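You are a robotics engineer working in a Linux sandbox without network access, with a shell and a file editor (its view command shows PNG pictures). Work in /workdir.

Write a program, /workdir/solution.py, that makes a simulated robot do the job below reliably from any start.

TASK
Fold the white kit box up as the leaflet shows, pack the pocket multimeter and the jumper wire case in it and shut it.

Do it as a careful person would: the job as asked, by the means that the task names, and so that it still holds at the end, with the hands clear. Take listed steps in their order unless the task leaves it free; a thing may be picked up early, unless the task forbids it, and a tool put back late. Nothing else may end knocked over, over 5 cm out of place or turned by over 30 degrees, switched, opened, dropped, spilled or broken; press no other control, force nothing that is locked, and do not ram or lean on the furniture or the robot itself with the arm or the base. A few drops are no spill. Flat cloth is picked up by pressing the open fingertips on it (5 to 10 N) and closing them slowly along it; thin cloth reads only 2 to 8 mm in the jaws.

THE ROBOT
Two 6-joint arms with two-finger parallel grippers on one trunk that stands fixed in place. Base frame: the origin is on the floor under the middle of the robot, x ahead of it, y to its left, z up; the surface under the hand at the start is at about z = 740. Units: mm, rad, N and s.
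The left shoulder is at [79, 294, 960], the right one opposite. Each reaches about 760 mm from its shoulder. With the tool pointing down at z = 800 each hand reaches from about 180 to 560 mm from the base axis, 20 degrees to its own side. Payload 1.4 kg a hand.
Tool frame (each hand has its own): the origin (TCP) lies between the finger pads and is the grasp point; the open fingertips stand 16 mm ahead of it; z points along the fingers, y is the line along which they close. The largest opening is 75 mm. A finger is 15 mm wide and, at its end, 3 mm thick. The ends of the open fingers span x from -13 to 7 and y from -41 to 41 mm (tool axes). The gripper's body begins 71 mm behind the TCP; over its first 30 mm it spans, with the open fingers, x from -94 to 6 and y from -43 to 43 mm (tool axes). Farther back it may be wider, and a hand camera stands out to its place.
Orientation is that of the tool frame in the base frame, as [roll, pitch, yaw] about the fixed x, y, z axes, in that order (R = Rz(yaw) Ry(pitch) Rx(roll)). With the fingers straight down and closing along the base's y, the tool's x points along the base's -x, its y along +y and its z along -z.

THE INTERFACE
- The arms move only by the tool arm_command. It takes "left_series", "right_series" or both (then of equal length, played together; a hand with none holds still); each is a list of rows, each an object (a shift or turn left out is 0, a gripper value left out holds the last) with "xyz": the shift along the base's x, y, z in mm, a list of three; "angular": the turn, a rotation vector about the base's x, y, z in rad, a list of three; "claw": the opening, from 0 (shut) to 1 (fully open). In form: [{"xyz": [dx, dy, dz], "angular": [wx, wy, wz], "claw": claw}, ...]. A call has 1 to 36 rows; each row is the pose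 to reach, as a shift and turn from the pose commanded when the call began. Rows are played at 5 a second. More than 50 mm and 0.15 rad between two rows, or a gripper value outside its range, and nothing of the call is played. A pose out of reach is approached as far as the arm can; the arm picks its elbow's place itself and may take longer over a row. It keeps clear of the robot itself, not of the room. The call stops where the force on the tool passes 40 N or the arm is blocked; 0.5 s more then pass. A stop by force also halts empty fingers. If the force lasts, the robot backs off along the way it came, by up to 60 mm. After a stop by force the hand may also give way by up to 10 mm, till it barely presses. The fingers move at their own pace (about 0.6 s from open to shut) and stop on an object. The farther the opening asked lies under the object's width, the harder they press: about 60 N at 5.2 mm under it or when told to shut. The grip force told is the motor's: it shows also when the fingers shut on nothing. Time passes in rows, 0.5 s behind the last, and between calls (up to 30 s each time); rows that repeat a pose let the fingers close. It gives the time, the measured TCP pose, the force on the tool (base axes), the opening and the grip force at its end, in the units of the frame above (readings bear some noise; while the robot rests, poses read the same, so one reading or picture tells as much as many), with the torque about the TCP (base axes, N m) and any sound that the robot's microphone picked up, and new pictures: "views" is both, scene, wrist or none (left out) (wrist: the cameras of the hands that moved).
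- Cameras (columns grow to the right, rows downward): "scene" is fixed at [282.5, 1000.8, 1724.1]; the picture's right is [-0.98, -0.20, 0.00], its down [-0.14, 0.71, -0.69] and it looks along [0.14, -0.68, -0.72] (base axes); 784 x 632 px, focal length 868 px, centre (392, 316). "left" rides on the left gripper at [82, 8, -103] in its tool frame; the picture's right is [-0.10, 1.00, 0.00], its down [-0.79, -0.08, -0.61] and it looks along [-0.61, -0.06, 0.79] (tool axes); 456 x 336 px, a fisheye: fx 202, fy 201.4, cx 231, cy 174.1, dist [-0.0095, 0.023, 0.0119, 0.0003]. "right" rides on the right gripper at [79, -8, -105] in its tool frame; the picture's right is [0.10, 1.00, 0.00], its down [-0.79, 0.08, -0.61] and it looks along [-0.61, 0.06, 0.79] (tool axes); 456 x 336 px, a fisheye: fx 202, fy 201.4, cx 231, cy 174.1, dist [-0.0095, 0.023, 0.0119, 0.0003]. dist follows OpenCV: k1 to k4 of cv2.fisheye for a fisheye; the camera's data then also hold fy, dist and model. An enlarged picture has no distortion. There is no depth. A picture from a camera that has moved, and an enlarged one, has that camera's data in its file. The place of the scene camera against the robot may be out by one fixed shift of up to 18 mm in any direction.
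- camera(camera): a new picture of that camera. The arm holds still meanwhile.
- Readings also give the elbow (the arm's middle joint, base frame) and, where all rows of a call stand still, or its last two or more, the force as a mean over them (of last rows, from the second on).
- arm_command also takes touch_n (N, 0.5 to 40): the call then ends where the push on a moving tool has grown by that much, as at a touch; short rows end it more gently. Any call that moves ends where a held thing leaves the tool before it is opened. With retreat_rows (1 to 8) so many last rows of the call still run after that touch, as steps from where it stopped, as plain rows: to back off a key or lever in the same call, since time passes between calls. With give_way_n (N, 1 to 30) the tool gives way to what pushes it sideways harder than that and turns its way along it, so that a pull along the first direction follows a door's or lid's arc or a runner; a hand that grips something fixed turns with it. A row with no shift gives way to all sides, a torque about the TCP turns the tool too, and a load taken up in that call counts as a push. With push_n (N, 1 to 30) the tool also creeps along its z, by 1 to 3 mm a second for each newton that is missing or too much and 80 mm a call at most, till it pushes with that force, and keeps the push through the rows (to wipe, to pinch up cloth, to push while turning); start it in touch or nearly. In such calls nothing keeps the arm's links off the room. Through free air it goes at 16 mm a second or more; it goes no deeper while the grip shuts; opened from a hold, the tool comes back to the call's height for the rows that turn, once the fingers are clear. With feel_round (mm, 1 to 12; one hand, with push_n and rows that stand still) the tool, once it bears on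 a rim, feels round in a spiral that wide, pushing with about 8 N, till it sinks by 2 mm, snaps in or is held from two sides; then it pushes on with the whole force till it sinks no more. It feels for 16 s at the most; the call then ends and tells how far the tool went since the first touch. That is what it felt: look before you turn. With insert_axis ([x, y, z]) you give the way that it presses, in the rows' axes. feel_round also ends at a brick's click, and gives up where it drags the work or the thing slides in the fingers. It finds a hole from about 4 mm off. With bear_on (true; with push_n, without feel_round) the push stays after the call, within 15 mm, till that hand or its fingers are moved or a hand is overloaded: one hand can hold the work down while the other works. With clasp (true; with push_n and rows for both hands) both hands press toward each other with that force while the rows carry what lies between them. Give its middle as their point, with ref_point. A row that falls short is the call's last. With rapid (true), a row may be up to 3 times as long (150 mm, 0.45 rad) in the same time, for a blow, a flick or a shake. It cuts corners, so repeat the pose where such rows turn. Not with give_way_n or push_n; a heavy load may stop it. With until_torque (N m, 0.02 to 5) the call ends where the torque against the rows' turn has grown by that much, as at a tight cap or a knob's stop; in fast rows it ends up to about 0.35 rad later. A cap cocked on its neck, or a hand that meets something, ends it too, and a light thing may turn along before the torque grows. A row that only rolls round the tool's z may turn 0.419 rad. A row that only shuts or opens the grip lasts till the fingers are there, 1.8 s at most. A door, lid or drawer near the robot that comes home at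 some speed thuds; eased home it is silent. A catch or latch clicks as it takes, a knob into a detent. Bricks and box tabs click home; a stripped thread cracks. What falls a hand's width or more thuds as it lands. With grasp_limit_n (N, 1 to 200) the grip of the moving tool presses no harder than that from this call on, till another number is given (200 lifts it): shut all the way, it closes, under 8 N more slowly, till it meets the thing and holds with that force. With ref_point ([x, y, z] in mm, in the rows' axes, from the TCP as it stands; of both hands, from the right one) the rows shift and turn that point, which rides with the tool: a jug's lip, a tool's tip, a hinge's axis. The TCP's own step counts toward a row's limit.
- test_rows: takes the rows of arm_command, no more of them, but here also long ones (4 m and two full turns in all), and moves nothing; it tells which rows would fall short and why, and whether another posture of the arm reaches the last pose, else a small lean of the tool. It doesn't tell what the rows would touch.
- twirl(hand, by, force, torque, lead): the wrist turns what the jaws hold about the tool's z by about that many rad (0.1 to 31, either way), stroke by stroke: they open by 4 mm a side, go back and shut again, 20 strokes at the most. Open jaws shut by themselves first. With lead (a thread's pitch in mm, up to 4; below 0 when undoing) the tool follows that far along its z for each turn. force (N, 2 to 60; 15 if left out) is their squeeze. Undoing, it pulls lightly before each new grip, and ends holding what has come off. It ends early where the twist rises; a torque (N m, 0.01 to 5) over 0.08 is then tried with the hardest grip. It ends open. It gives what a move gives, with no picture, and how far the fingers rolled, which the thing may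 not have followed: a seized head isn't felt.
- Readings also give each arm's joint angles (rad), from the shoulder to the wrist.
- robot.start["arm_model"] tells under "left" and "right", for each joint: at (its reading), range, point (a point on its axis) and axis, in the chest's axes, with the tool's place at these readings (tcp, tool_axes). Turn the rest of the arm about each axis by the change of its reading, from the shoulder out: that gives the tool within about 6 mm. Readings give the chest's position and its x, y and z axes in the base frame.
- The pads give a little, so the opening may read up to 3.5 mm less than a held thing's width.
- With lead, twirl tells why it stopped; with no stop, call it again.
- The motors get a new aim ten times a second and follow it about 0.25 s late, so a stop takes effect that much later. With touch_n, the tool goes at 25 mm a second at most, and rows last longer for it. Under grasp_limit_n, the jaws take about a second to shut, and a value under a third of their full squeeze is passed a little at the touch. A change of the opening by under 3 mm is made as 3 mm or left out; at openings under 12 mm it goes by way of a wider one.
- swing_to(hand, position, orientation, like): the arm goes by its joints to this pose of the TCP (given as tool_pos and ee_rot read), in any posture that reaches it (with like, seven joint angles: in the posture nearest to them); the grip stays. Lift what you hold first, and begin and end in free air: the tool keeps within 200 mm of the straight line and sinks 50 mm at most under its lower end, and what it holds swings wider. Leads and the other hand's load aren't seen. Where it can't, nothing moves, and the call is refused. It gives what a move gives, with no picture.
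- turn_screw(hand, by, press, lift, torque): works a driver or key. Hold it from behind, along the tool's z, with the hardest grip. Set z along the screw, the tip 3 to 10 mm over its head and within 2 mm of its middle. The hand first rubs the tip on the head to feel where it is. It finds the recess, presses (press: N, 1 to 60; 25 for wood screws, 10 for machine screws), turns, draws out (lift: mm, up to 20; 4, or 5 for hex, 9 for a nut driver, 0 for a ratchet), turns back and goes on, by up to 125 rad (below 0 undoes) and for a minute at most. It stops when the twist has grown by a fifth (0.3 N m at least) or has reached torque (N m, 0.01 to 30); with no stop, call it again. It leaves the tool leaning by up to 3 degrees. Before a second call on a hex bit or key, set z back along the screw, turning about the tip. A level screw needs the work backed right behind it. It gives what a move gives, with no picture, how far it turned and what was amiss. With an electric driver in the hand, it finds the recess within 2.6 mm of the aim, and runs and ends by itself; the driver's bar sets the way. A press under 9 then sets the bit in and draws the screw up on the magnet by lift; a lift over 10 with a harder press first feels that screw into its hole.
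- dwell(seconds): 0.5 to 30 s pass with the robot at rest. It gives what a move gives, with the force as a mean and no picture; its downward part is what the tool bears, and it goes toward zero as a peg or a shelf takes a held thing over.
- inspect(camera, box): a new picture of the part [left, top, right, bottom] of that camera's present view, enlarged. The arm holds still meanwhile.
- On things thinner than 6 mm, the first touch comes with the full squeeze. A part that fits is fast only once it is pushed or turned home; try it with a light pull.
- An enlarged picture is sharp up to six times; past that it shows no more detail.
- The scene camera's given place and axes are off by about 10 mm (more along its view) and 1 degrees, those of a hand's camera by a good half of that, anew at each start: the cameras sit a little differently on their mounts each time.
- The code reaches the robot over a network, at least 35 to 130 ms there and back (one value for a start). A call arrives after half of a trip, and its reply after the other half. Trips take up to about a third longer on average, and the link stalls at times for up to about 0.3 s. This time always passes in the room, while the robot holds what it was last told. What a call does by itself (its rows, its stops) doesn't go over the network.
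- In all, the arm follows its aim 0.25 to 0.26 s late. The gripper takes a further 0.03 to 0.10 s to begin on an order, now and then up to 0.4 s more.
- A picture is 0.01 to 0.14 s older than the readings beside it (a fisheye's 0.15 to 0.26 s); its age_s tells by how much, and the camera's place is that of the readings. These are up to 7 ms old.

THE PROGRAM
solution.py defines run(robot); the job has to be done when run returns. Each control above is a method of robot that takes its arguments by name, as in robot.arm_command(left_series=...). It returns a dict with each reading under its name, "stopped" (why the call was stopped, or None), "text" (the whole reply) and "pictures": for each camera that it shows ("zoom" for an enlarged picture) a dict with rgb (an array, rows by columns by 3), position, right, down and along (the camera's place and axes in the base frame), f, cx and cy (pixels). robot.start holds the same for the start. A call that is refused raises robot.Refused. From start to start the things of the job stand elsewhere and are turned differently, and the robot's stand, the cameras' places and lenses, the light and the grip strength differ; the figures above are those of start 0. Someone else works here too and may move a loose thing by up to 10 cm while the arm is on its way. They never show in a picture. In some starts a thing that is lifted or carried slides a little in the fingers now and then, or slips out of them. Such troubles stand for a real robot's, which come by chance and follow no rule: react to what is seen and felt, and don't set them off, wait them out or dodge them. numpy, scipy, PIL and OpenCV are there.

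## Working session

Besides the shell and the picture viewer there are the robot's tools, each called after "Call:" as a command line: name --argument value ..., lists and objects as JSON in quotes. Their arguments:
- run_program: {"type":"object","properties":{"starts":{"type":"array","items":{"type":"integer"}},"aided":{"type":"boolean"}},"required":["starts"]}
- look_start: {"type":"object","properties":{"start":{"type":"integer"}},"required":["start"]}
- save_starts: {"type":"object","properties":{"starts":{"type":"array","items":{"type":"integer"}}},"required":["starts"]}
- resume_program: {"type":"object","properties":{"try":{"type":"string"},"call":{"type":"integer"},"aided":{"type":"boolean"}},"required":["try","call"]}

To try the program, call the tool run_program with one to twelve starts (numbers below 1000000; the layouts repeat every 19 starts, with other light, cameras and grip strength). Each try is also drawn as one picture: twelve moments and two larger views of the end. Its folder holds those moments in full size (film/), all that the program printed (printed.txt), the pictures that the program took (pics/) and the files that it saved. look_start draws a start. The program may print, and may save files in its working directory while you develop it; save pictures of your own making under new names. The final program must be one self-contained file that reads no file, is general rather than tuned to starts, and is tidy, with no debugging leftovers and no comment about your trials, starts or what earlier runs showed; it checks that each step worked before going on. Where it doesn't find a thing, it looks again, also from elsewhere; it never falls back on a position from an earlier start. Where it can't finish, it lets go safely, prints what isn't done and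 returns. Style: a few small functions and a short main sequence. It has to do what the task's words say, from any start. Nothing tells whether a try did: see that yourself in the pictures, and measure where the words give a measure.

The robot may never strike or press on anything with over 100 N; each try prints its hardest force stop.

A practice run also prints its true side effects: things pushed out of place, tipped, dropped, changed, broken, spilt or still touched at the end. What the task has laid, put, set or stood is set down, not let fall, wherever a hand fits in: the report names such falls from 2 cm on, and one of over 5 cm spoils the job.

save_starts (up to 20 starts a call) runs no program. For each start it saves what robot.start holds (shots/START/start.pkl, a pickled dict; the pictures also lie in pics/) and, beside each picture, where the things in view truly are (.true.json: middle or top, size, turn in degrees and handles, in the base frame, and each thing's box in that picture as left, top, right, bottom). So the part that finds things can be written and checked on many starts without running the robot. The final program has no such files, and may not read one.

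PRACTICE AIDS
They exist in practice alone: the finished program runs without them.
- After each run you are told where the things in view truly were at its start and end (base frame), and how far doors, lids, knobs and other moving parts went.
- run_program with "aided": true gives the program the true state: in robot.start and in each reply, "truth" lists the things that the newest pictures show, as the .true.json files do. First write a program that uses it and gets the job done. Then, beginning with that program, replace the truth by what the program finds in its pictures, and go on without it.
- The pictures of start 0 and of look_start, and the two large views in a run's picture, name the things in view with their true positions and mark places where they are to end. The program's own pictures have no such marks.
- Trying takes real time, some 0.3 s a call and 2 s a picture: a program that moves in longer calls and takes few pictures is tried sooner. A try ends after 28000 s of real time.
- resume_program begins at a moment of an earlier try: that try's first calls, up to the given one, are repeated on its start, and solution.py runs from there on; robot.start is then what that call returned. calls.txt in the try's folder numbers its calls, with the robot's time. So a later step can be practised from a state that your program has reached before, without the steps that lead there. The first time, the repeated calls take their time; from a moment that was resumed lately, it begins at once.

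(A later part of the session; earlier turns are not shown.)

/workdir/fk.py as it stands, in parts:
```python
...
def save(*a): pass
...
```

```bash
cd /workdir && cat src/f_job.py
```

```text
# ---------------------------------------------------------------- the job

BEST_PLACE = np.array([382, 55, -2])  # where both arms reach all round the box
NEAREST = 212  # nearer to the robot, its stand is in the hands' way
TRIES = 6


def station(rig, name):
    """The best place for the box to work on a panel, and how much better it is than the present one.

    The base has to lie on the table, and so has the panel, and nothing may come near the leaflet."""
    box, name = Box(pose(), rig.box.angles), 'wall top' if name == 'front wall' else name
    rim, borne = edge_points(box, slice(None, None, 8)), [(x, y, 0) for x in (-85, 85) for y in (-70, 70)]
    if name in EDGES:
        borne.append(apply(box.crease(name), (EDGES[name].depth + 18, 0, EDGES[name].alongs[1])))

    def cost(place):
        frame = on_table(*place)
        points = apply(frame, borne)
        lacks = (-on_top(rig.table, points).min(), NEAREST - points[:, 0].min(),
                 22 - gap([rig.things['leaflet']], apply(frame, rim)))
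        return np.linalg.norm((place - BEST_PLACE) * (1, 0.7, 3)) + 4 * np.maximum(lacks, 0).sum()

    best = min(BEST_PLACE + np.mgrid[-40:61:5, -30:31:15, -14:11:2].reshape(3, -1).T, key=cost)
    return on_table(*best), cost(rig.belief.mean[PLACE_PART]) - cost(best)


def route(rig, goal):
    """The box at places along a way to the goal that keeps clear of the leaflet."""
    start, shares = rig.box.frame, np.linspace(0, 1, 9)
    routes = [(bow / 5 + abs(power - 1), [
        Box(pose(blend(start, goal, s ** power)[:3, :3], blend(start, goal, s)[:3, 3] - bow * np.sin(np.pi * s) * X),
            rig.box.angles) for s in shares]) for bow in (0, 25, 50) for power in (1, 0.5, 2)]
    return max(routes, key=lambda r: min(gap([rig.things['leaflet']], edge_points(box)) - r[0] for box in r[1][1:]))[1]


def carrying(rig, choice):
    way, wall, grasp = choice
    held = [grasp.astride(box.crease(wall), box.angles[wall], 27, 0) for box in [rig.box] + way[1:]]
    opened, loose = (step._replace(width=30) for step in (held[0], held[-1]))
    return [opened.back(50), opened], held[1:], [loose, loose.back(50)]


def carry(rig, walls, way):
    """Take the box by a standing wall and slide it along the way."""
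    def room(choice):
        (_, wall, grasp), (coming, _, leaving) = choice, carrying(rig, choice)
        return min(rig.alone(grasp.hand, part, box=box, moving=[wall]) for part, box in ((coming, way[0]), (leaving, way[-1])))

    options = [(cost, (way, wall, grasp)) for wall in walls for cost, grasp in grasps(HANDS, (-35, 0, 35), (0, 15, 25, 35))]
    choice = best_of('move the box', options, room)
    hand = choice[-1].hand
    rig.park(other(hand))
    coming, held, leaving = approach(rig, hand, carrying, choice)
    rig.move(hand, coming, pace=15)
    grip_card(rig, hand)
    rig.move(hand, held, pace=15, rest=1)
    release(rig, hand, leaving)
    rig.belief.reset(PLACE_PART, (*way[-1].frame[:2, 3], heading(way[-1].frame)), (5, 5, 2))
    overview(rig)


def bring_near(rig, panel):
    """Once a wall stands to take it by, slide the box to where it is best worked on. Items in its way go aside."""
    walls = [name for name in ('right side', 'left side') if rig.box.angles[name] > 70]
    goal, gain = station(rig, panel)
    if walls and gain > 16:
        way = route(rig, goal)
        for name in ITEM_SIZES:
            sole = apply(rig.things[name].frame, ITEM_SOLE) + 2 * Z
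            if not packed(rig, name) and min(gap(box.blocks(), sole) - margin for box, margin in zip(way[1:], [8] * 7 + [25])) < 0:
                set_aside(rig, name, way)
                debug_done(rig, 'aside ' + name)
        carry(rig, walls, way)
        debug_done(rig, 'carried')


def packed(rig, name):
    """Whether an item lies in its half of the box, clear of where the lid's flap and wings come down."""
    sole = apply(inverse(rig.box.frame) @ rig.things[name].frame, ITEM_SOLE)
    return (np.abs(sole - SLOTS[name])[:, :2] < (44, 72)).all()


def withdraw(rig):
    """Lower a held item, open the jaws and take both hands off the work."""
    for hand, arm in rig.arms.items():
        if arm.step.width == 0 and arm.width > 40:
            rig.play(hand, [Step(arm.pose, 0).lifted(TABLE + 22 - arm.pose[2, 3])], pace=8, rest=2)
        if arm.pose[2, 3] < TABLE + 90:
            loose = Step(arm.pose, min(max(arm.width + 14, arm.step.width), WIDEST))
            rig.play(hand, [loose], rest=2)
            rig.play(hand, [loose.back(35), loose.back(35).lifted(40)], pace=15)


def achieve(rig, name, done, action):
    """Do a step, and look at what has come of it, until it is done. done is told how often it has been repeated."""
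    for attempt in range(TRIES):
        if done(max(attempt - 1, 0)):
            return
        try:
            bring_near(rig, name)
            action(rig, name)
        except (Failed, rig.robot.Refused) as trouble:
            print(f'Trying again, as {trouble}.')
            withdraw(rig)
        picture = overview(rig, ['back wall'] * (name == 'lid') + [name] * (name in PANELS))
        for item in ITEM_SIZES:
            if item in rig.astray or gone(rig, item, picture):
                seek(rig, item)
        debug_done(rig, action.__name__ + ' ' + name)
    if not done(TRIES - 1):
        raise Failed(f'the {name} is not in its place')


def fold(rig, name, least, action):
    """Fold a crease to some angle at least. One that will not go that far may stay a little short of it."""
    achieve(rig, name, lambda repeats: rig.box.angles[name] > least - 2 * repeats, action)


def fold_up(rig):
    first, second = ('right side', 'left side')[::1 if rig.box.frame[0, 3] < 400 else -1]
    for name in (first, second, first):  # the box is slid along by the first, which may open it a little
        fold(rig, name, 83, bend)
    for name in ('right front ear', 'left front ear'):
        fold(rig, name, 83, fold_ear)
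    fold(rig, 'front wall', 35, raise_front)
    achieve(rig, 'front wall', lambda _: rig.box.angles['front wall'] > 84, lock_front)  # unlocked, it springs back
    rig.belief.expect(LOCKED, 3)
    for name in ('left back ear', 'right back ear'):
        fold(rig, name, 83, fold_ear)
    for name in ('right lid wing', 'left lid wing'):
        fold(rig, name, 93, bend)
    fold(rig, 'lid flap', 68, bend_flap)
    fold(rig, 'back wall', 15, raise_lid)


def pack_up(rig):
    for name in SLOTS:
        achieve(rig, name, lambda _: packed(rig, name), pack)


def shut_up(rig):
    achieve(rig, 'lid', lambda _: rig.box.angles['back wall'] + rig.box.angles['lid'] > 176, shut_lid)


STAGES = (('finding the things', survey), ('folding the box up', fold_up), ('packing it', pack_up), ('shutting it', shut_up))


def run(robot):
    rig = Rig(robot)
    for number, (_, stage) in enumerate(STAGES):
        try:
            stage(rig)
        except (Failed, robot.Refused) as trouble:
            print(f'Stopped, as {trouble}. Not done:', ', '.join(name for name, _ in STAGES[number:]))
            with contextlib.suppress(Failed, robot.Refused):
                withdraw(rig)
            break
    else:
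        print('The box is folded up, packed and shut.')
    for hand in HANDS:
        with contextlib.suppress(Failed, robot.Refused):
            rig.park(hand)
```

Call:
run_program --starts '[100,101,102,103,104,105,106,107,108,109,110,111]' --aided false

```text
start 100: the program ran to its end; ended at 1397 s after 652 calls; force stops 0; side effects: none; picture: runs/101_start100/film.png
truly, at the start (base frame, mm): white kit box middle [305.0, 24.0, 741.0], turned 3.0 degrees; pocket multimeter middle [419.0, -316.0, 751.0], turned -54.0 degrees; white kit box inside top [305.0, 26.0, 743.0], turned 3.0 degrees; jumper wire case middle [489.0, -167.0, 749.0], turned -86.0 degrees; white kit box back wall middle [300.0, 129.0, 741.0], turned to -0.0 degrees (shut 90.0, open 0.0); white kit box left side middle [185.0, 19.0, 741.0], turned to 0.0 degrees (shut 90.0, open 0.0); white kit box left back ear middle [181.0, 123.0, 741.0], turned to 0.0 degrees (shut 90.0, open 0.0); white kit box front wall middle [310.0, -81.0, 741.0], turned to -0.0 degrees (shut 90.0, open 0.0); white kit box right side middle [425.0, 30.0, 741.0], turned to 0.0 degrees (shut 90.0, open 0.0); white kit box left front ear middle [190.0, -89.0, 741.0], turned to -0.0 degrees (shut 90.0, open 0.0); white kit box wall top middle [311.0, -108.0, 741.0], turned to -0.0 degrees (shut 90.0, open 0.0); white kit box right back ear middle [420.0, 134.0, 741.0], turned to 0.0 degrees (shut 90.0, open 0.0); white kit box lid middle [296.0, 229.0, 741.0], turned to 0.0 degrees (shut 90.0, open 0.0); white kit box left lid wing middle [186.0, 227.0, 741.0], turned to 0.0 degrees (shut 90.0, open 0.0); white kit box inner wall middle [312.0, -134.0, 741.0], turned to 0.0 degrees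 (shut 90.0, open 0.0); white kit box right front ear middle [430.0, -78.0, 741.0], turned to -0.0 degrees (shut 90.0, open 0.0)
truly, at the end (base frame, mm): white kit box middle [381.0, 42.0, 741.0], turned -4.0 degrees; white kit box back wall middle [387.0, 125.0, 765.0], turned to 87.5 degrees (shut 90.0, open 0.0)
truly, parts that move: white kit box back wall turns from 90 (shut) to 0 (open) degrees: -0 at the start, -0.8 to 90.5 on the way, 87.5 at the end; white kit box left side turns from 90 (shut) to 0 (open) degrees: 0 at the start, 0 to 148.5 on the way, 89.6 at the end; white kit box left back ear turns from 90 (shut) to 0 (open) degrees: 0 at the start, -29 to 149.4 on the way, 89.4 at the end; white kit box front wall turns from 90 (shut) to 0 (open) degrees: -0 at the start, -0.3 to 90.6 on the way, 89.4 at the end; white kit box right side turns from 90 (shut) to 0 (open) degrees: 0 at the start, 0 to 149.2 on the way, 90.6 at the end; white kit box left front ear turns from 90 (shut) to 0 (open) degrees: -0 at the start, -28.5 to 148.6 on the way, 89.6 at the end; white kit box wall top turns from 90 (shut) to 0 (open) degrees: -0 at the start, -1.4 to 85 on the way, 83.7 at the end; white kit box right back ear turns from 90 (shut) to 0 (open) degrees: 0 at the start, -31.4 to 149.3 on the way, 89.4 at the end
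The box is folded up, packed and shut.

start 101: the program ran to its end; ended at 1702 s after 784 calls; force stops 0; side effects: none; picture: runs/101_start101/film.png
truly, at the start (base frame, mm): white kit box middle [284.0, 235.0, 741.0], turned 7.0 degrees; pocket multimeter middle [552.0, -140.0, 751.0], turned 7.0 degrees; white kit box inside top [284.0, 236.0, 743.0], turned 7.0 degrees; jumper wire case middle [320.0, -125.0, 749.0], turned -85.0 degrees; white kit box right side middle [403.0, 249.0, 741.0], turned to 0.0 degrees (shut 90.0, open 0.0); white kit box right front ear middle [416.0, 142.0, 741.0], turned to -0.0 degrees (shut 90.0, open 0.0); white kit box right back ear middle [390.0, 353.0, 741.0], turned to 0.0 degrees (shut 90.0, open 0.0); white kit box front wall middle [297.0, 130.0, 741.0], turned to -0.0 degrees (shut 90.0, open 0.0); white kit box back wall middle [271.0, 339.0, 741.0], turned to -0.0 degrees (shut 90.0, open 0.0); white kit box wall top middle [300.0, 103.0, 741.0], turned to -0.0 degrees (shut 90.0, open 0.0); white kit box inner wall middle [303.0, 77.0, 741.0], turned to 0.0 degrees (shut 90.0, open 0.0); leaflet middle [651.0, 199.0, 873.0], turned -85.0 degrees; white kit box right lid wing middle [368.0, 455.0, 741.0], turned to 0.0 degrees (shut 90.0, open 0.0); white kit box left side middle [165.0, 220.0, 741.0], turned to 0.0 degrees (shut 90.0, open 0.0); white kit box lid middle [259.0, 438.0, 741.0], turned to 0.0 degrees (shut 90.0, open 0.0); white kit box left front ear middle [178.0, 114.0, 741.0], turned to -0.0 degrees (shut 90.0, open 0.0)
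truly, at the end (base frame, mm): white kit box back wall middle [391.0, 133.0, 765.0], turned to 87.4 degrees (shut 90.0, open 0.0)
truly, parts that move: white kit box right side turns from 90 (shut) to 0 (open) degrees: 0 at the start, 0 to 148.5 on the way, 89.6 at the end; white kit box right front ear turns from 90 (shut) to 0 (open) degrees: -0 at the start, -28.6 to 149.5 on the way, 89.6 at the end; white kit box right back ear turns from 90 (shut) to 0 (open) degrees: 0 at the start, -29.1 to 149.9 on the way, 89.4 at the end; white kit box front wall turns from 90 (shut) to 0 (open) degrees: -0 at the start, -1.7 to 90.7 on the way, 89.5 at the end; white kit box back wall turns from 90 (shut) to 0 (open) degrees: -0 at the start, -0.7 to 90.5 on the way, 87.4 at the end; white kit box wall top turns from 90 (shut) to 0 (open) degrees: -0 at the start, -1.1 to 81.5 on the way, 80 at the end; white kit box inner wall turns from 90 (shut) to 0 (open) degrees: 0 at the start, 0 to 134.7 on the way, 99 at the end; white kit box right lid wing turns from 90 (shut) to 0 (open) degrees: 0 at the start, 0 to 172 on the way, 102.3 at the end
Trying again, as the jumper wire case slipped out.
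The box is folded up, packed and shut.

start 102: the program ran to its end; ended at 1367 s after 636 calls; force stops 2, the hardest at 40 N; side effects: none; picture: runs/101_start102/film.png
truly, at the start (base frame, mm): white kit box middle [277.0, 149.0, 741.0], turned 8.0 degrees; pocket multimeter middle [248.0, -201.0, 751.0], turned -151.0 degrees; white kit box inside top [276.0, 151.0, 743.0], turned 8.0 degrees; jumper wire case middle [556.0, -142.0, 749.0], turned 11.0 degrees; white kit box right side middle [396.0, 167.0, 741.0], turned to 0.0 degrees (shut 90.0, open 0.0); white kit box right back ear middle [380.0, 270.0, 741.0], turned to 0.0 degrees (shut 90.0, open 0.0); white kit box back wall middle [262.0, 254.0, 741.0], turned to -0.0 degrees (shut 90.0, open 0.0); white kit box right front ear middle [411.0, 60.0, 741.0], turned to -0.0 degrees (shut 90.0, open 0.0); white kit box front wall middle [292.0, 45.0, 741.0], turned to -0.0 degrees (shut 90.0, open 0.0); white kit box right lid wing middle [356.0, 371.0, 741.0], turned to 0.0 degrees (shut 90.0, open 0.0); white kit box lid middle [247.0, 353.0, 741.0], turned to 0.0 degrees (shut 90.0, open 0.0); white kit box wall top middle [296.0, 19.0, 741.0], turned to -0.0 degrees (shut 90.0, open 0.0); white kit box left side middle [158.0, 132.0, 741.0], turned to 0.0 degrees (shut 90.0, open 0.0); white kit box left back ear middle [143.0, 236.0, 741.0], turned to 0.0 degrees (shut 90.0, open 0.0); white kit box inner wall middle [299.0, -7.0, 741.0], turned to 0.0 degrees (shut 90.0, open 0.0); white kit box left front ear middle [173.0, 26.0, 741.0], turned to -0.0 degrees (shut 90.0, open 0.0)
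truly, at the end (base frame, mm): white kit box middle [385.0, 49.0, 741.0], turned -4.0 degrees; white kit box back wall middle [390.0, 132.0, 765.0], turned to 87.5 degrees (shut 90.0, open 0.0)
truly, parts that move: white kit box right side turns from 90 (shut) to 0 (open) degrees: 0 at the start, 0 to 149.2 on the way, 89.6 at the end; white kit box right back ear turns from 90 (shut) to 0 (open) degrees: 0 at the start, -31.7 to 149.3 on the way, 89.4 at the end; white kit box back wall turns from 90 (shut) to 0 (open) degrees: -0 at the start, -0.9 to 90.5 on the way, 87.5 at the end; white kit box right front ear turns from 90 (shut) to 0 (open) degrees: -0 at the start, -31.1 to 148.9 on the way, 89.6 at the end; white kit box front wall turns from 90 (shut) to 0 (open) degrees: -0 at the start, -0.6 to 90.7 on the way, 89.4 at the end; white kit box right lid wing turns from 90 (shut) to 0 (open) degrees: 0 at the start, 0 to 172 on the way, 101.1 at the end; white kit box lid turns from 90 (shut) to 0 (open) degrees: 0 at the start, -0.7 to 94.9 on the way, 94.3 at the end; white kit box wall top turns from 90 (shut) to 0 (open) degrees: -0 at the start, -1.6 to 83.4 on the way, 81.9 at the end
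The box is folded up, packed and shut.

start 103: the program ran to its end; ended at 1448 s after 679 calls; force stops 0; side effects: none; picture: runs/101_start103/film.png
truly, at the start (base frame, mm): white kit box middle [369.0, 169.0, 741.0], turned -31.0 degrees; pocket multimeter middle [262.0, -173.0, 751.0], turned -84.0 degrees; white kit box inside top [370.0, 170.0, 743.0], turned -31.0 degrees; jumper wire case middle [541.0, -139.0, 749.0], turned 62.0 degrees; white kit box left side middle [267.0, 231.0, 741.0], turned to 0.0 degrees (shut 90.0, open 0.0); white kit box back wall middle [424.0, 259.0, 741.0], turned to -0.0 degrees (shut 90.0, open 0.0); white kit box front wall middle [315.0, 79.0, 741.0], turned to -0.0 degrees (shut 90.0, open 0.0); white kit box left back ear middle [321.0, 321.0, 741.0], turned to 0.0 degrees (shut 90.0, open 0.0); white kit box left front ear middle [211.0, 139.0, 741.0], turned to -0.0 degrees (shut 90.0, open 0.0); white kit box wall top middle [301.0, 56.0, 741.0], turned to -0.0 degrees (shut 90.0, open 0.0); white kit box right side middle [472.0, 107.0, 741.0], turned to 0.0 degrees (shut 90.0, open 0.0); white kit box inner wall middle [288.0, 33.0, 741.0], turned to 0.0 degrees (shut 90.0, open 0.0); white kit box right back ear middle [526.0, 197.0, 741.0], turned to 0.0 degrees (shut 90.0, open 0.0); white kit box right front ear middle [417.0, 15.0, 741.0], turned to -0.0 degrees (shut 90.0, open 0.0); white kit box lid middle [476.0, 345.0, 741.0], turned to 0.0 degrees (shut 90.0, open 0.0); white kit box left lid wing middle [383.0, 404.0, 741.0], turned to 0.0 degrees (shut 90.0, open 0.0)
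truly, at the end (base frame, mm): white kit box back wall middle [378.0, 131.0, 765.0], turned to 87.5 degrees (shut 90.0, open 0.0)
truly, parts that move: white kit box left side turns from 90 (shut) to 0 (open) degrees: 0 at the start, 0 to 149.6 on the way, 90.1 at the end; white kit box back wall turns from 90 (shut) to 0 (open) degrees: -0 at the start, -0.7 to 90.5 on the way, 87.5 at the end; white kit box front wall turns from 90 (shut) to 0 (open) degrees: -0 at the start, -0.3 to 90.6 on the way, 89.5 at the end; white kit box left back ear turns from 90 (shut) to 0 (open) degrees: 0 at the start, -33.1 to 149.5 on the way, 89.4 at the end; white kit box left front ear turns from 90 (shut) to 0 (open) degrees: -0 at the start, -32.6 to 148.4 on the way, 89.6 at the end; white kit box wall top turns from 90 (shut) to 0 (open) degrees: -0 at the start, -0.3 to 80.7 on the way, 79.1 at the end; white kit box right side turns from 90 (shut) to 0 (open) degrees: 0 at the start, 0 to 153.1 on the way, 89.7 at the end; white kit box inner wall turns from 90 (shut) to 0 (open) degrees: 0 at the start, 0 to 135.8 on the way, 99.9 at the end
The box is folded up, packed and shut.

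start 104: the program ran to its end; ended at 1379 s after 629 calls; force stops 0; side effects: none; picture: runs/101_start104/film.png
truly, at the start (base frame, mm): white kit box middle [429.0, -24.0, 741.0], turned -28.0 degrees; pocket multimeter middle [461.0, -344.0, 751.0], turned -59.0 degrees; white kit box inside top [430.0, -22.0, 743.0], turned -28.0 degrees; jumper wire case middle [648.0, -174.0, 749.0], turned 82.0 degrees; white kit box left side middle [323.0, 33.0, 741.0], turned to 0.0 degrees (shut 90.0, open 0.0); white kit box left back ear middle [372.0, 125.0, 741.0], turned to 0.0 degrees (shut 90.0, open 0.0); white kit box left front ear middle [272.0, -62.0, 741.0], turned to -0.0 degrees (shut 90.0, open 0.0); white kit box back wall middle [478.0, 69.0, 741.0], turned to -0.0 degrees (shut 90.0, open 0.0); white kit box left lid wing middle [429.0, 212.0, 741.0], turned to 0.0 degrees (shut 90.0, open 0.0); white kit box front wall middle [379.0, -117.0, 741.0], turned to -0.0 degrees (shut 90.0, open 0.0); white kit box wall top middle [367.0, -141.0, 741.0], turned to -0.0 degrees (shut 90.0, open 0.0); white kit box inner wall middle [354.0, -164.0, 741.0], turned to 0.0 degrees (shut 90.0, open 0.0); white kit box lid middle [525.0, 157.0, 741.0], turned to 0.0 degrees (shut 90.0, open 0.0); white kit box right side middle [535.0, -80.0, 741.0], turned to 0.0 degrees (shut 90.0, open 0.0); white kit box right back ear middle [584.0, 12.0, 741.0], turned to 0.0 degrees (shut 90.0, open 0.0); white kit box right front ear middle [484.0, -175.0, 741.0], turned to -0.0 degrees (shut 90.0, open 0.0)
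truly, at the end (base frame, mm): 
truly, parts that move: white kit box left side turns from 90 (shut) to 0 (open) degrees: 0 at the start, 0 to 151.2 on the way, 90.2 at the end; white kit box left back ear turns from 90 (shut) to 0 (open) degrees: 0 at the start, -38.6 to 149.6 on the way, 89.4 at the end; white kit box left front ear turns from 90 (shut) to 0 (open) degrees: -0 at the start, -38.2 to 149.1 on the way, 89.6 at the end; white kit box back wall turns from 90 (shut) to 0 (open) degrees: -0 at the start, -0.8 to 90.5 on the way, 87.5 at the end; white kit box left lid wing turns from 90 (shut) to 0 (open) degrees: 0 at the start, 0 to 172 on the way, 102.5 at the end; white kit box front wall turns from 90 (shut) to 0 (open) degrees: -0 at the start, -1.2 to 90.6 on the way, 89.5 at the end; white kit box wall top turns from 90 (shut) to 0 (open) degrees: -0 at the start, -0.5 to 80.5 on the way, 78.9 at the end; white kit box inner wall turns from 90 (shut) to 0 (open) degrees: 0 at the start, 0 to 137.5 on the way, 100.1 at the end
Trying again, as the jaws missed the pocket multimeter.
The box is folded up, packed and shut.

start 105: the program ran to its end; ended at 1529 s after 694 calls; force stops 0; side effects: none; picture: runs/101_start105/film.png
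truly, at the start (base frame, mm): white kit box middle [316.0, 71.0, 741.0], turned 11.0 degrees; pocket multimeter middle [384.0, -183.0, 751.0], turned -14.0 degrees; white kit box inside top [316.0, 72.0, 743.0], turned 11.0 degrees; jumper wire case middle [508.0, -180.0, 749.0], turned -176.0 degrees; white kit box back wall middle [296.0, 174.0, 741.0], turned to -0.0 degrees (shut 90.0, open 0.0); white kit box right side middle [434.0, 93.0, 741.0], turned to 0.0 degrees (shut 90.0, open 0.0); white kit box left side middle [198.0, 48.0, 741.0], turned to 0.0 degrees (shut 90.0, open 0.0); white kit box front wall middle [336.0, -33.0, 741.0], turned to -0.0 degrees (shut 90.0, open 0.0); white kit box right back ear middle [414.0, 196.0, 741.0], turned to 0.0 degrees (shut 90.0, open 0.0); white kit box left back ear middle [179.0, 151.0, 741.0], turned to 0.0 degrees (shut 90.0, open 0.0); white kit box wall top middle [341.0, -59.0, 741.0], turned to -0.0 degrees (shut 90.0, open 0.0); white kit box right front ear middle [455.0, -12.0, 741.0], turned to -0.0 degrees (shut 90.0, open 0.0); white kit box lid middle [277.0, 272.0, 741.0], turned to 0.0 degrees (shut 90.0, open 0.0); white kit box inner wall middle [346.0, -85.0, 741.0], turned to 0.0 degrees (shut 90.0, open 0.0); white kit box left front ear middle [219.0, -58.0, 741.0], turned to -0.0 degrees (shut 90.0, open 0.0); white kit box right lid wing middle [385.0, 296.0, 741.0], turned to 0.0 degrees (shut 90.0, open 0.0)
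truly, at the end (base frame, mm): white kit box inside top [384.0, 50.0, 743.0], turned -2.0 degrees; white kit box back wall middle [387.0, 131.0, 765.0], turned to 87.5 degrees (shut 90.0, open 0.0)
truly, parts that move: white kit box back wall turns from 90 (shut) to 0 (open) degrees: -0 at the start, -0.9 to 90.5 on the way, 87.5 at the end; white kit box right side turns from 90 (shut) to 0 (open) degrees: 0 at the start, 0 to 149.2 on the way, 89.6 at the end; white kit box left side turns from 90 (shut) to 0 (open) degrees: 0 at the start, 0 to 149.6 on the way, 89.6 at the end; white kit box front wall turns from 90 (shut) to 0 (open) degrees: -0 at the start, -0.3 to 90.7 on the way, 89.5 at the end; white kit box right back ear turns from 90 (shut) to 0 (open) degrees: 0 at the start, -31.5 to 149.3 on the way, 89.4 at the end; white kit box left back ear turns from 90 (shut) to 0 (open) degrees: 0 at the start, -33 to 148.9 on the way, 89.4 at the end; white kit box wall top turns from 90 (shut) to 0 (open) degrees: -0 at the start, -1.4 to 81.5 on the way, 80 at the end; white kit box right front ear turns from 90 (shut) to 0 (open) degrees: -0 at the start, -31 to 133.3 on the way, 89.6 at the end
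Trying again, as no room to fold the right front ear.
The box is folded up, packed and shut.

start 106: the program ran to its end; ended at 1486 s after 680 calls; force stops 0; side effects: none; picture: runs/101_start106/film.png
truly, at the start (base frame, mm): white kit box middle [464.0, 100.0, 741.0], turned 12.0 degrees; pocket multimeter middle [320.0, -214.0, 751.0], turned 155.0 degrees; white kit box inside top [464.0, 102.0, 743.0], turned 12.0 degrees; jumper wire case middle [519.0, -261.0, 749.0], turned -142.0 degrees; white kit box left back ear middle [326.0, 178.0, 741.0], turned to 0.0 degrees (shut 90.0, open 0.0); white kit box left side middle [347.0, 76.0, 741.0], turned to 0.0 degrees (shut 90.0, open 0.0); white kit box left lid wing middle [314.0, 282.0, 741.0], turned to 0.0 degrees (shut 90.0, open 0.0); white kit box back wall middle [443.0, 203.0, 741.0], turned to -0.0 degrees (shut 90.0, open 0.0); white kit box left front ear middle [368.0, -30.0, 741.0], turned to -0.0 degrees (shut 90.0, open 0.0); white kit box lid middle [423.0, 301.0, 741.0], turned to 0.0 degrees (shut 90.0, open 0.0); white kit box front wall middle [485.0, -3.0, 741.0], turned to -0.0 degrees (shut 90.0, open 0.0); white kit box wall top middle [491.0, -30.0, 741.0], turned to -0.0 degrees (shut 90.0, open 0.0); white kit box right back ear middle [561.0, 227.0, 741.0], turned to 0.0 degrees (shut 90.0, open 0.0); white kit box inner wall middle [496.0, -55.0, 741.0], turned to 0.0 degrees (shut 90.0, open 0.0); white kit box right side middle [582.0, 124.0, 741.0], turned to 0.0 degrees (shut 90.0, open 0.0); white kit box lid flap middle [403.0, 394.0, 741.0], turned to 0.0 degrees (shut 90.0, open 0.0)
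truly, at the end (base frame, mm): white kit box back wall middle [399.0, 129.0, 765.0], turned to 87.5 degrees (shut 90.0, open 0.0)
truly, parts that move: white kit box left back ear turns from 90 (shut) to 0 (open) degrees: 0 at the start, -73.4 to 148.6 on the way, 89.5 at the end; white kit box left side turns from 90 (shut) to 0 (open) degrees: 0 at the start, 0 to 159.3 on the way, 91.2 at the end; white kit box left lid wing turns from 90 (shut) to 0 (open) degrees: 0 at the start, 0 to 172 on the way, 102.5 at the end; white kit box back wall turns from 90 (shut) to 0 (open) degrees: -0 at the start, -0.8 to 90.5 on the way, 87.5 at the end; white kit box left front ear turns from 90 (shut) to 0 (open) degrees: -0 at the start, -73.4 to 148.8 on the way, 89.6 at the end; white kit box lid turns from 90 (shut) to 0 (open) degrees: 0 at the start, -1.6 to 94.8 on the way, 94 at the end; white kit box front wall turns from 90 (shut) to 0 (open) degrees: -0 at the start, -2.2 to 90.6 on the way, 89.5 at the end; white kit box wall top turns from 90 (shut) to 0 (open) degrees: -0 at the start, -0 to 82.3 on the way, 80.7 at the end
The box is folded up, packed and shut.

start 107: the program ran to its end; ended at 1327 s after 614 calls; force stops 0; side effects: none; picture: runs/101_start107/film.png
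truly, at the start (base frame, mm): white kit box middle [396.0, 5.0, 741.0], turned -17.0 degrees; pocket multimeter middle [362.0, -304.0, 751.0], turned 4.0 degrees; white kit box inside top [396.0, 7.0, 743.0], turned -17.0 degrees; jumper wire case middle [537.0, -260.0, 749.0], turned -156.0 degrees; white kit box inner wall middle [349.0, -147.0, 741.0], turned to 0.0 degrees (shut 90.0, open 0.0); white kit box wall top middle [357.0, -121.0, 741.0], turned to -0.0 degrees (shut 90.0, open 0.0); white kit box front wall middle [365.0, -96.0, 741.0], turned to -0.0 degrees (shut 90.0, open 0.0); white kit box left front ear middle [250.0, -63.0, 741.0], turned to -0.0 degrees (shut 90.0, open 0.0); white kit box lid flap middle [484.0, 292.0, 741.0], turned to 0.0 degrees (shut 90.0, open 0.0); white kit box right front ear middle [479.0, -133.0, 741.0], turned to -0.0 degrees (shut 90.0, open 0.0); white kit box left lid wing middle [352.0, 236.0, 741.0], turned to 0.0 degrees (shut 90.0, open 0.0); white kit box lid middle [456.0, 201.0, 741.0], turned to 0.0 degrees (shut 90.0, open 0.0); white kit box left side middle [281.0, 40.0, 741.0], turned to 0.0 degrees (shut 90.0, open 0.0); white kit box right side middle [511.0, -30.0, 741.0], turned to 0.0 degrees (shut 90.0, open 0.0); white kit box left back ear middle [312.0, 140.0, 741.0], turned to 0.0 degrees (shut 90.0, open 0.0); white kit box right lid wing middle [562.0, 172.0, 741.0], turned to 0.0 degrees (shut 90.0, open 0.0)
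truly, at the end (base frame, mm): white kit box middle [387.0, 42.0, 741.0], turned -5.0 degrees
truly, parts that move: white kit box inner wall turns from 90 (shut) to 0 (open) degrees: 0 at the start, 0 to 140.3 on the way, 99.9 at the end; white kit box wall top turns from 90 (shut) to 0 (open) degrees: -0 at the start, -1.6 to 80.8 on the way, 79.1 at the end; white kit box front wall turns from 90 (shut) to 0 (open) degrees: -0 at the start, -1.5 to 90.6 on the way, 89.5 at the end; white kit box left front ear turns from 90 (shut) to 0 (open) degrees: -0 at the start, -73.1 to 148.8 on the way, 89.6 at the end; white kit box lid flap turns from 90 (shut) to 0 (open) degrees: 0 at the start, 0 to 127.9 on the way, 85.4 at the end; white kit box right front ear turns from 90 (shut) to 0 (open) degrees: -0 at the start, -76.6 to 148.4 on the way, 89.6 at the end; white kit box left lid wing turns from 90 (shut) to 0 (open) degrees: 0 at the start, 0 to 172 on the way, 102.5 at the end; white kit box lid turns from 90 (shut) to 0 (open) degrees: 0 at the start, -2.5 to 94.8 on the way, 94.3 at the end
The box is folded up, packed and shut.

start 108: the program ran to its end; ended at 1457 s after 680 calls; force stops 0; side effects: none; picture: runs/101_start108/film.png
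truly, at the start (base frame, mm): white kit box middle [428.0, 15.0, 741.0], turned -30.0 degrees; pocket multimeter middle [447.0, -311.0, 751.0], turned 134.0 degrees; white kit box inside top [429.0, 17.0, 743.0], turned -30.0 degrees; jumper wire case middle [578.0, -216.0, 749.0], turned 90.0 degrees; white kit box inner wall middle [349.0, -122.0, 741.0], turned to 0.0 degrees (shut 90.0, open 0.0); white kit box wall top middle [362.0, -99.0, 741.0], turned to -0.0 degrees (shut 90.0, open 0.0); white kit box front wall middle [375.0, -76.0, 741.0], turned to -0.0 degrees (shut 90.0, open 0.0); white kit box left lid wing middle [436.0, 251.0, 741.0], turned to 0.0 degrees (shut 90.0, open 0.0); white kit box right front ear middle [479.0, -138.0, 741.0], turned to -0.0 degrees (shut 90.0, open 0.0); white kit box left front ear middle [270.0, -18.0, 741.0], turned to -0.0 degrees (shut 90.0, open 0.0); white kit box left back ear middle [376.0, 166.0, 741.0], turned to 0.0 degrees (shut 90.0, open 0.0); white kit box right side middle [532.0, -44.0, 741.0], turned to 0.0 degrees (shut 90.0, open 0.0); white kit box lid flap middle [577.0, 276.0, 741.0], turned to 0.0 degrees (shut 90.0, open 0.0); white kit box lid middle [530.0, 193.0, 741.0], turned to 0.0 degrees (shut 90.0, open 0.0); white kit box left side middle [324.0, 75.0, 741.0], turned to 0.0 degrees (shut 90.0, open 0.0); white kit box back wall middle [480.0, 107.0, 741.0], turned to -0.0 degrees (shut 90.0, open 0.0)
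truly, at the end (base frame, mm): white kit box back wall middle [384.0, 124.0, 765.0], turned to 87.5 degrees (shut 90.0, open 0.0)
truly, parts that move: white kit box inner wall turns from 90 (shut) to 0 (open) degrees: 0 at the start, -0.1 to 137.3 on the way, 99.6 at the end; white kit box wall top turns from 90 (shut) to 0 (open) degrees: -0 at the start, -1.5 to 81 on the way, 79.4 at the end; white kit box front wall turns from 90 (shut) to 0 (open) degrees: -0 at the start, -0.3 to 90.6 on the way, 89.5 at the end; white kit box left lid wing turns from 90 (shut) to 0 (open) degrees: 0 at the start, 0 to 172 on the way, 102.4 at the end; white kit box right front ear turns from 90 (shut) to 0 (open) degrees: -0 at the start, -28.1 to 148.6 on the way, 89.6 at the end; white kit box left front ear turns from 90 (shut) to 0 (open) degrees: -0 at the start, -36.8 to 149.8 on the way, 89.6 at the end; white kit box left back ear turns from 90 (shut) to 0 (open) degrees: 0 at the start, -37.3 to 149.7 on the way, 89.5 at the end; white kit box right side turns from 90 (shut) to 0 (open) degrees: 0 at the start, 0 to 148.4 on the way, 89.6 at the end
The box is folded up, packed and shut.

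start 109: the program ran to its end; ended at 1542 s after 701 calls; force stops 0; side effects: none; picture: runs/101_start109/film.png
truly, at the start (base frame, mm): white kit box middle [322.0, 163.0, 741.0], turned 22.0 degrees; pocket multimeter middle [340.0, -173.0, 751.0], turned 18.0 degrees; white kit box inside top [322.0, 165.0, 743.0], turned 22.0 degrees; jumper wire case middle [517.0, -74.0, 749.0], turned -178.0 degrees; white kit box left side middle [211.0, 117.0, 741.0], turned to 0.0 degrees (shut 90.0, open 0.0); white kit box front wall middle [363.0, 66.0, 741.0], turned to -0.0 degrees (shut 90.0, open 0.0); white kit box back wall middle [282.0, 261.0, 741.0], turned to -0.0 degrees (shut 90.0, open 0.0); white kit box wall top middle [373.0, 41.0, 741.0], turned to -0.0 degrees (shut 90.0, open 0.0); white kit box left front ear middle [253.0, 18.0, 741.0], turned to -0.0 degrees (shut 90.0, open 0.0); white kit box right side middle [433.0, 209.0, 741.0], turned to 0.0 degrees (shut 90.0, open 0.0); white kit box left back ear middle [172.0, 214.0, 741.0], turned to 0.0 degrees (shut 90.0, open 0.0); white kit box inner wall middle [383.0, 17.0, 741.0], turned to 0.0 degrees (shut 90.0, open 0.0); white kit box right front ear middle [474.0, 110.0, 741.0], turned to -0.0 degrees (shut 90.0, open 0.0); white kit box right back ear middle [393.0, 306.0, 741.0], turned to 0.0 degrees (shut 90.0, open 0.0); white kit box lid middle [244.0, 353.0, 741.0], turned to 0.0 degrees (shut 90.0, open 0.0); white kit box left lid wing middle [141.0, 314.0, 741.0], turned to 0.0 degrees (shut 90.0, open 0.0)
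truly, at the end (base frame, mm): white kit box inside top [372.0, 51.0, 743.0], turned -2.0 degrees; white kit box back wall middle [375.0, 132.0, 765.0], turned to 87.5 degrees (shut 90.0, open 0.0); leaflet middle [614.0, 230.0, 873.0], turned -97.0 degrees
truly, parts that move: white kit box left side turns from 90 (shut) to 0 (open) degrees: 0 at the start, 0 to 149.1 on the way, 90.3 at the end; white kit box front wall turns from 90 (shut) to 0 (open) degrees: -0 at the start, -0.8 to 90.6 on the way, 89.5 at the end; white kit box back wall turns from 90 (shut) to 0 (open) degrees: -0 at the start, -0.6 to 90.5 on the way, 87.5 at the end; white kit box wall top turns from 90 (shut) to 0 (open) degrees: -0 at the start, -1.6 to 80.6 on the way, 79 at the end; white kit box left front ear turns from 90 (shut) to 0 (open) degrees: -0 at the start, -30.7 to 148.7 on the way, 89.6 at the end; white kit box right side turns from 90 (shut) to 0 (open) degrees: 0 at the start, 0 to 158.8 on the way, 90.3 at the end; white kit box left back ear turns from 90 (shut) to 0 (open) degrees: 0 at the start, -31.3 to 148.9 on the way, 89.4 at the end; white kit box inner wall turns from 90 (shut) to 0 (open) degrees: 0 at the start, 0 to 138.5 on the way, 100 at the end
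The box is folded up, packed and shut.

start 110: the program ran to its end; ended at 1352 s after 614 calls; force stops 0; side effects: none; picture: runs/101_start110/film.png
truly, at the start (base frame, mm): white kit box middle [408.0, 105.0, 741.0], turned 5.0 degrees; pocket multimeter middle [339.0, -268.0, 751.0], turned -165.0 degrees; white kit box inside top [408.0, 107.0, 743.0], turned 5.0 degrees; jumper wire case middle [467.0, -211.0, 749.0], turned 131.0 degrees; white kit box left front ear middle [297.0, -12.0, 741.0], turned to -0.0 degrees (shut 90.0, open 0.0); white kit box inner wall middle [421.0, -53.0, 741.0], turned to 0.0 degrees (shut 90.0, open 0.0); white kit box lid flap middle [383.0, 405.0, 741.0], turned to 0.0 degrees (shut 90.0, open 0.0); white kit box wall top middle [419.0, -26.0, 741.0], turned to -0.0 degrees (shut 90.0, open 0.0); white kit box left lid wing middle [281.0, 304.0, 741.0], turned to 0.0 degrees (shut 90.0, open 0.0); white kit box front wall middle [417.0, 0.0, 741.0], turned to -0.0 degrees (shut 90.0, open 0.0); white kit box lid middle [391.0, 310.0, 741.0], turned to 0.0 degrees (shut 90.0, open 0.0); white kit box left side middle [288.0, 95.0, 741.0], turned to 0.0 degrees (shut 90.0, open 0.0); white kit box left back ear middle [280.0, 200.0, 741.0], turned to 0.0 degrees (shut 90.0, open 0.0); white kit box right front ear middle [537.0, 8.0, 741.0], turned to -0.0 degrees (shut 90.0, open 0.0); white kit box right lid wing middle [501.0, 322.0, 741.0], turned to 0.0 degrees (shut 90.0, open 0.0); white kit box back wall middle [399.0, 210.0, 741.0], turned to -0.0 degrees (shut 90.0, open 0.0)
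truly, at the end (base frame, mm): white kit box back wall middle [390.0, 130.0, 765.0], turned to 87.5 degrees (shut 90.0, open 0.0)
truly, parts that move: white kit box left front ear turns from 90 (shut) to 0 (open) degrees: -0 at the start, -31 to 149.2 on the way, 89.6 at the end; white kit box inner wall turns from 90 (shut) to 0 (open) degrees: 0 at the start, 0 to 137.2 on the way, 100.2 at the end; white kit box lid flap turns from 90 (shut) to 0 (open) degrees: 0 at the start, 0 to 127.4 on the way, 85.5 at the end; white kit box wall top turns from 90 (shut) to 0 (open) degrees: -0 at the start, -1.6 to 80.4 on the way, 78.8 at the end; white kit box left lid wing turns from 90 (shut) to 0 (open) degrees: 0 at the start, 0 to 172 on the way, 102.3 at the end; white kit box front wall turns from 90 (shut) to 0 (open) degrees: -0 at the start, -2.6 to 90.7 on the way, 89.5 at the end; white kit box lid turns from 90 (shut) to 0 (open) degrees: 0 at the start, -1.9 to 94.9 on the way, 94.3 at the end; white kit box left side turns from 90 (shut) to 0 (open) degrees: 0 at the start, 0 to 149.2 on the way, 89.9 at the end
The box is folded up, packed and shut.

start 111: the program ran to its end; ended at 1315 s after 619 calls; force stops 0; side effects: none; picture: runs/101_start111/film.png
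truly, at the start (base frame, mm): white kit box middle [308.0, -52.0, 741.0], turned 7.0 degrees; pocket multimeter middle [348.0, -291.0, 751.0], turned -169.0 degrees; white kit box inside top [308.0, -50.0, 743.0], turned 7.0 degrees; jumper wire case middle [559.0, -181.0, 749.0], turned 60.0 degrees; white kit box back wall middle [295.0, 53.0, 741.0], turned to -0.0 degrees (shut 90.0, open 0.0); white kit box left back ear middle [176.0, 37.0, 741.0], turned to 0.0 degrees (shut 90.0, open 0.0); white kit box lid middle [283.0, 152.0, 741.0], turned to 0.0 degrees (shut 90.0, open 0.0); white kit box inner wall middle [327.0, -209.0, 741.0], turned to 0.0 degrees (shut 90.0, open 0.0); white kit box wall top middle [324.0, -183.0, 741.0], turned to -0.0 degrees (shut 90.0, open 0.0); white kit box left side middle [189.0, -67.0, 741.0], turned to 0.0 degrees (shut 90.0, open 0.0); white kit box left lid wing middle [173.0, 141.0, 741.0], turned to 0.0 degrees (shut 90.0, open 0.0); white kit box right back ear middle [414.0, 67.0, 741.0], turned to 0.0 degrees (shut 90.0, open 0.0); white kit box front wall middle [321.0, -156.0, 741.0], turned to -0.0 degrees (shut 90.0, open 0.0); white kit box left front ear middle [202.0, -173.0, 741.0], turned to -0.0 degrees (shut 90.0, open 0.0); white kit box right lid wing middle [392.0, 168.0, 741.0], turned to 0.0 degrees (shut 90.0, open 0.0); white kit box right side middle [427.0, -37.0, 741.0], turned to 0.0 degrees (shut 90.0, open 0.0)
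truly, at the end (base frame, mm): white kit box inside top [387.0, 41.0, 743.0], turned -3.0 degrees
truly, parts that move: white kit box back wall turns from 90 (shut) to 0 (open) degrees: -0 at the start, -0.5 to 90.5 on the way, 87.5 at the end; white kit box left back ear turns from 90 (shut) to 0 (open) degrees: 0 at the start, -29.5 to 149.3 on the way, 89.4 at the end; white kit box lid turns from 90 (shut) to 0 (open) degrees: 0 at the start, -1.7 to 94.9 on the way, 94.9 at the end; white kit box inner wall turns from 90 (shut) to 0 (open) degrees: 0 at the start, 0 to 130.6 on the way, 99.8 at the end; white kit box wall top turns from 90 (shut) to 0 (open) degrees: -0 at the start, -0.1 to 80.5 on the way, 79.1 at the end; white kit box left side turns from 90 (shut) to 0 (open) degrees: 0 at the start, 0 to 148.6 on the way, 90.1 at the end; white kit box left lid wing turns from 90 (shut) to 0 (open) degrees: 0 at the start, 0 to 172 on the way, 102.6 at the end; white kit box right back ear turns from 90 (shut) to 0 (open) degrees: 0 at the start, -31.2 to 149.2 on the way, 89.4 at the end
The box is folded up, packed and shut.
```

View /workdir/runs/101_start101/film.png

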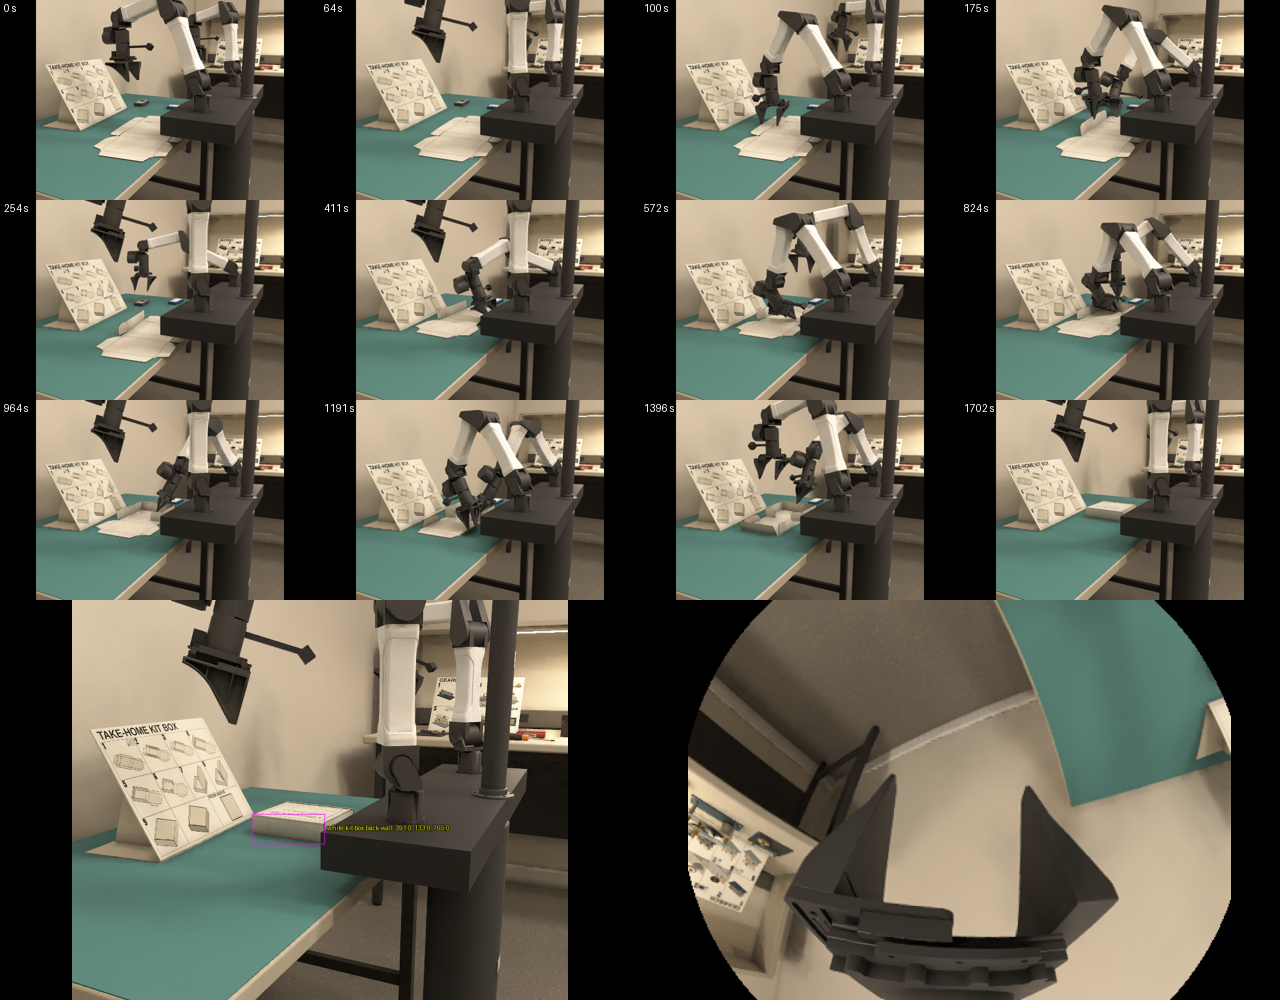

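```bash
cd /workdir && ls runs/101_start101 runs/101_start101/film && ls runs/101_start101/pics | tail -12 && cat mont.py
```

```text
runs/101_start101:
calls.txt
film
film.png
pics
printed.txt
solution.py

runs/101_start101/film:
00_0s.png
01_64s.png
02_100s.png
03_175s.png
04_254s.png
05_411s.png
06_572s.png
07_824s.png
08_964s.png
09_1191s.png
10_1396s.png
11_1702s.png
809_left.json
809_left.png
812_left.json
812_left.png
816_right.json
816_right.png
824_left.json
824_left.png
842_left.json
842_left.png
845_left.json
845_left.png
import sys
from PIL import Image, ImageDraw
def mont(files,out,cols=3,w=600):
    ims=[Image.open(f).convert('RGB') for f in files]
    h=max(int(i.height*w/i.width) for i in ims)
    W=Image.new('RGB',(w*cols,h*((len(ims)+cols-1)//cols)))
    for k,(i,f) in enumerate(zip(ims,files)):
        j=i.resize((w,int(i.height*w/i.width)),Image.LANCZOS)
        ImageDraw.Draw(j).text((3,3),f.split('/')[-1],fill=(255,255,0))
        W.paste(j,(k%cols*w,k//cols*h))
    W.save(out)
if __name__=='__main__':
    mont(sys.argv[3:],'m.png',int(sys.argv[1]),int(sys.argv[2]))
```

```bash
cd /workdir && for s in 100 101 102 103 104 105 106 107 108 109 110 111; do ls runs/101_start$s/pics/*.png | tail -3 | tr '\n' ' '; echo; done; ls runs/101_start100/pics | wc -l; cat runs/101_start101/printed.txt; tail -5 runs/101_start101/calls.txt
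```

```text
runs/101_start100/pics/689_left.png runs/101_start100/pics/708_left.png runs/101_start100/pics/711_left.png 
runs/101_start101/pics/824_left.png runs/101_start101/pics/842_left.png runs/101_start101/pics/845_left.png 
runs/101_start102/pics/672_left.png runs/101_start102/pics/692_left.png runs/101_start102/pics/695_left.png 
runs/101_start103/pics/715_left.png runs/101_start103/pics/735_left.png runs/101_start103/pics/738_left.png 
runs/101_start104/pics/665_left.png runs/101_start104/pics/685_left.png runs/101_start104/pics/688_left.png 
runs/101_start105/pics/731_left.png runs/101_start105/pics/751_left.png runs/101_start105/pics/754_left.png 
runs/101_start106/pics/716_left.png runs/101_start106/pics/736_left.png runs/101_start106/pics/739_left.png 
runs/101_start107/pics/649_left.png runs/101_start107/pics/669_left.png runs/101_start107/pics/672_left.png 
runs/101_start108/pics/716_left.png runs/101_start108/pics/735_left.png runs/101_start108/pics/739_left.png 
runs/101_start109/pics/738_left.png runs/101_start109/pics/758_left.png runs/101_start109/pics/761_left.png 
runs/101_start110/pics/650_left.png runs/101_start110/pics/670_left.png runs/101_start110/pics/673_left.png 
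runs/101_start111/pics/654_left.png runs/101_start111/pics/674_left.png runs/101_start111/pics/677_left.png 
134
Trying again, as the jumper wire case slipped out.
The box is folded up, packed and shut.
780 1692.0 s camera
781 1693.4 s arm_command
782 1694.5 s dwell
783 1694.6 s camera
784 1701.8 s arm_command
```

```bash
cd /workdir && python - <<'E'
from PIL import Image
import glob
ims=[]
for s in range(100,112):
    f=Image.open(f'runs/101_start{s}/film.png').convert('RGB')
    ims.append(f.crop((72,600,568,1000)).crop((60,130,400,340)).resize((510,315),Image.LANCZOS))
W=Image.new('RGB',(510*3,315*4))
for k,i in enumerate(ims): W.paste(i,(k%3*510,k//3*315))
W.save('m.png')
E
```

```text
(no output)
```

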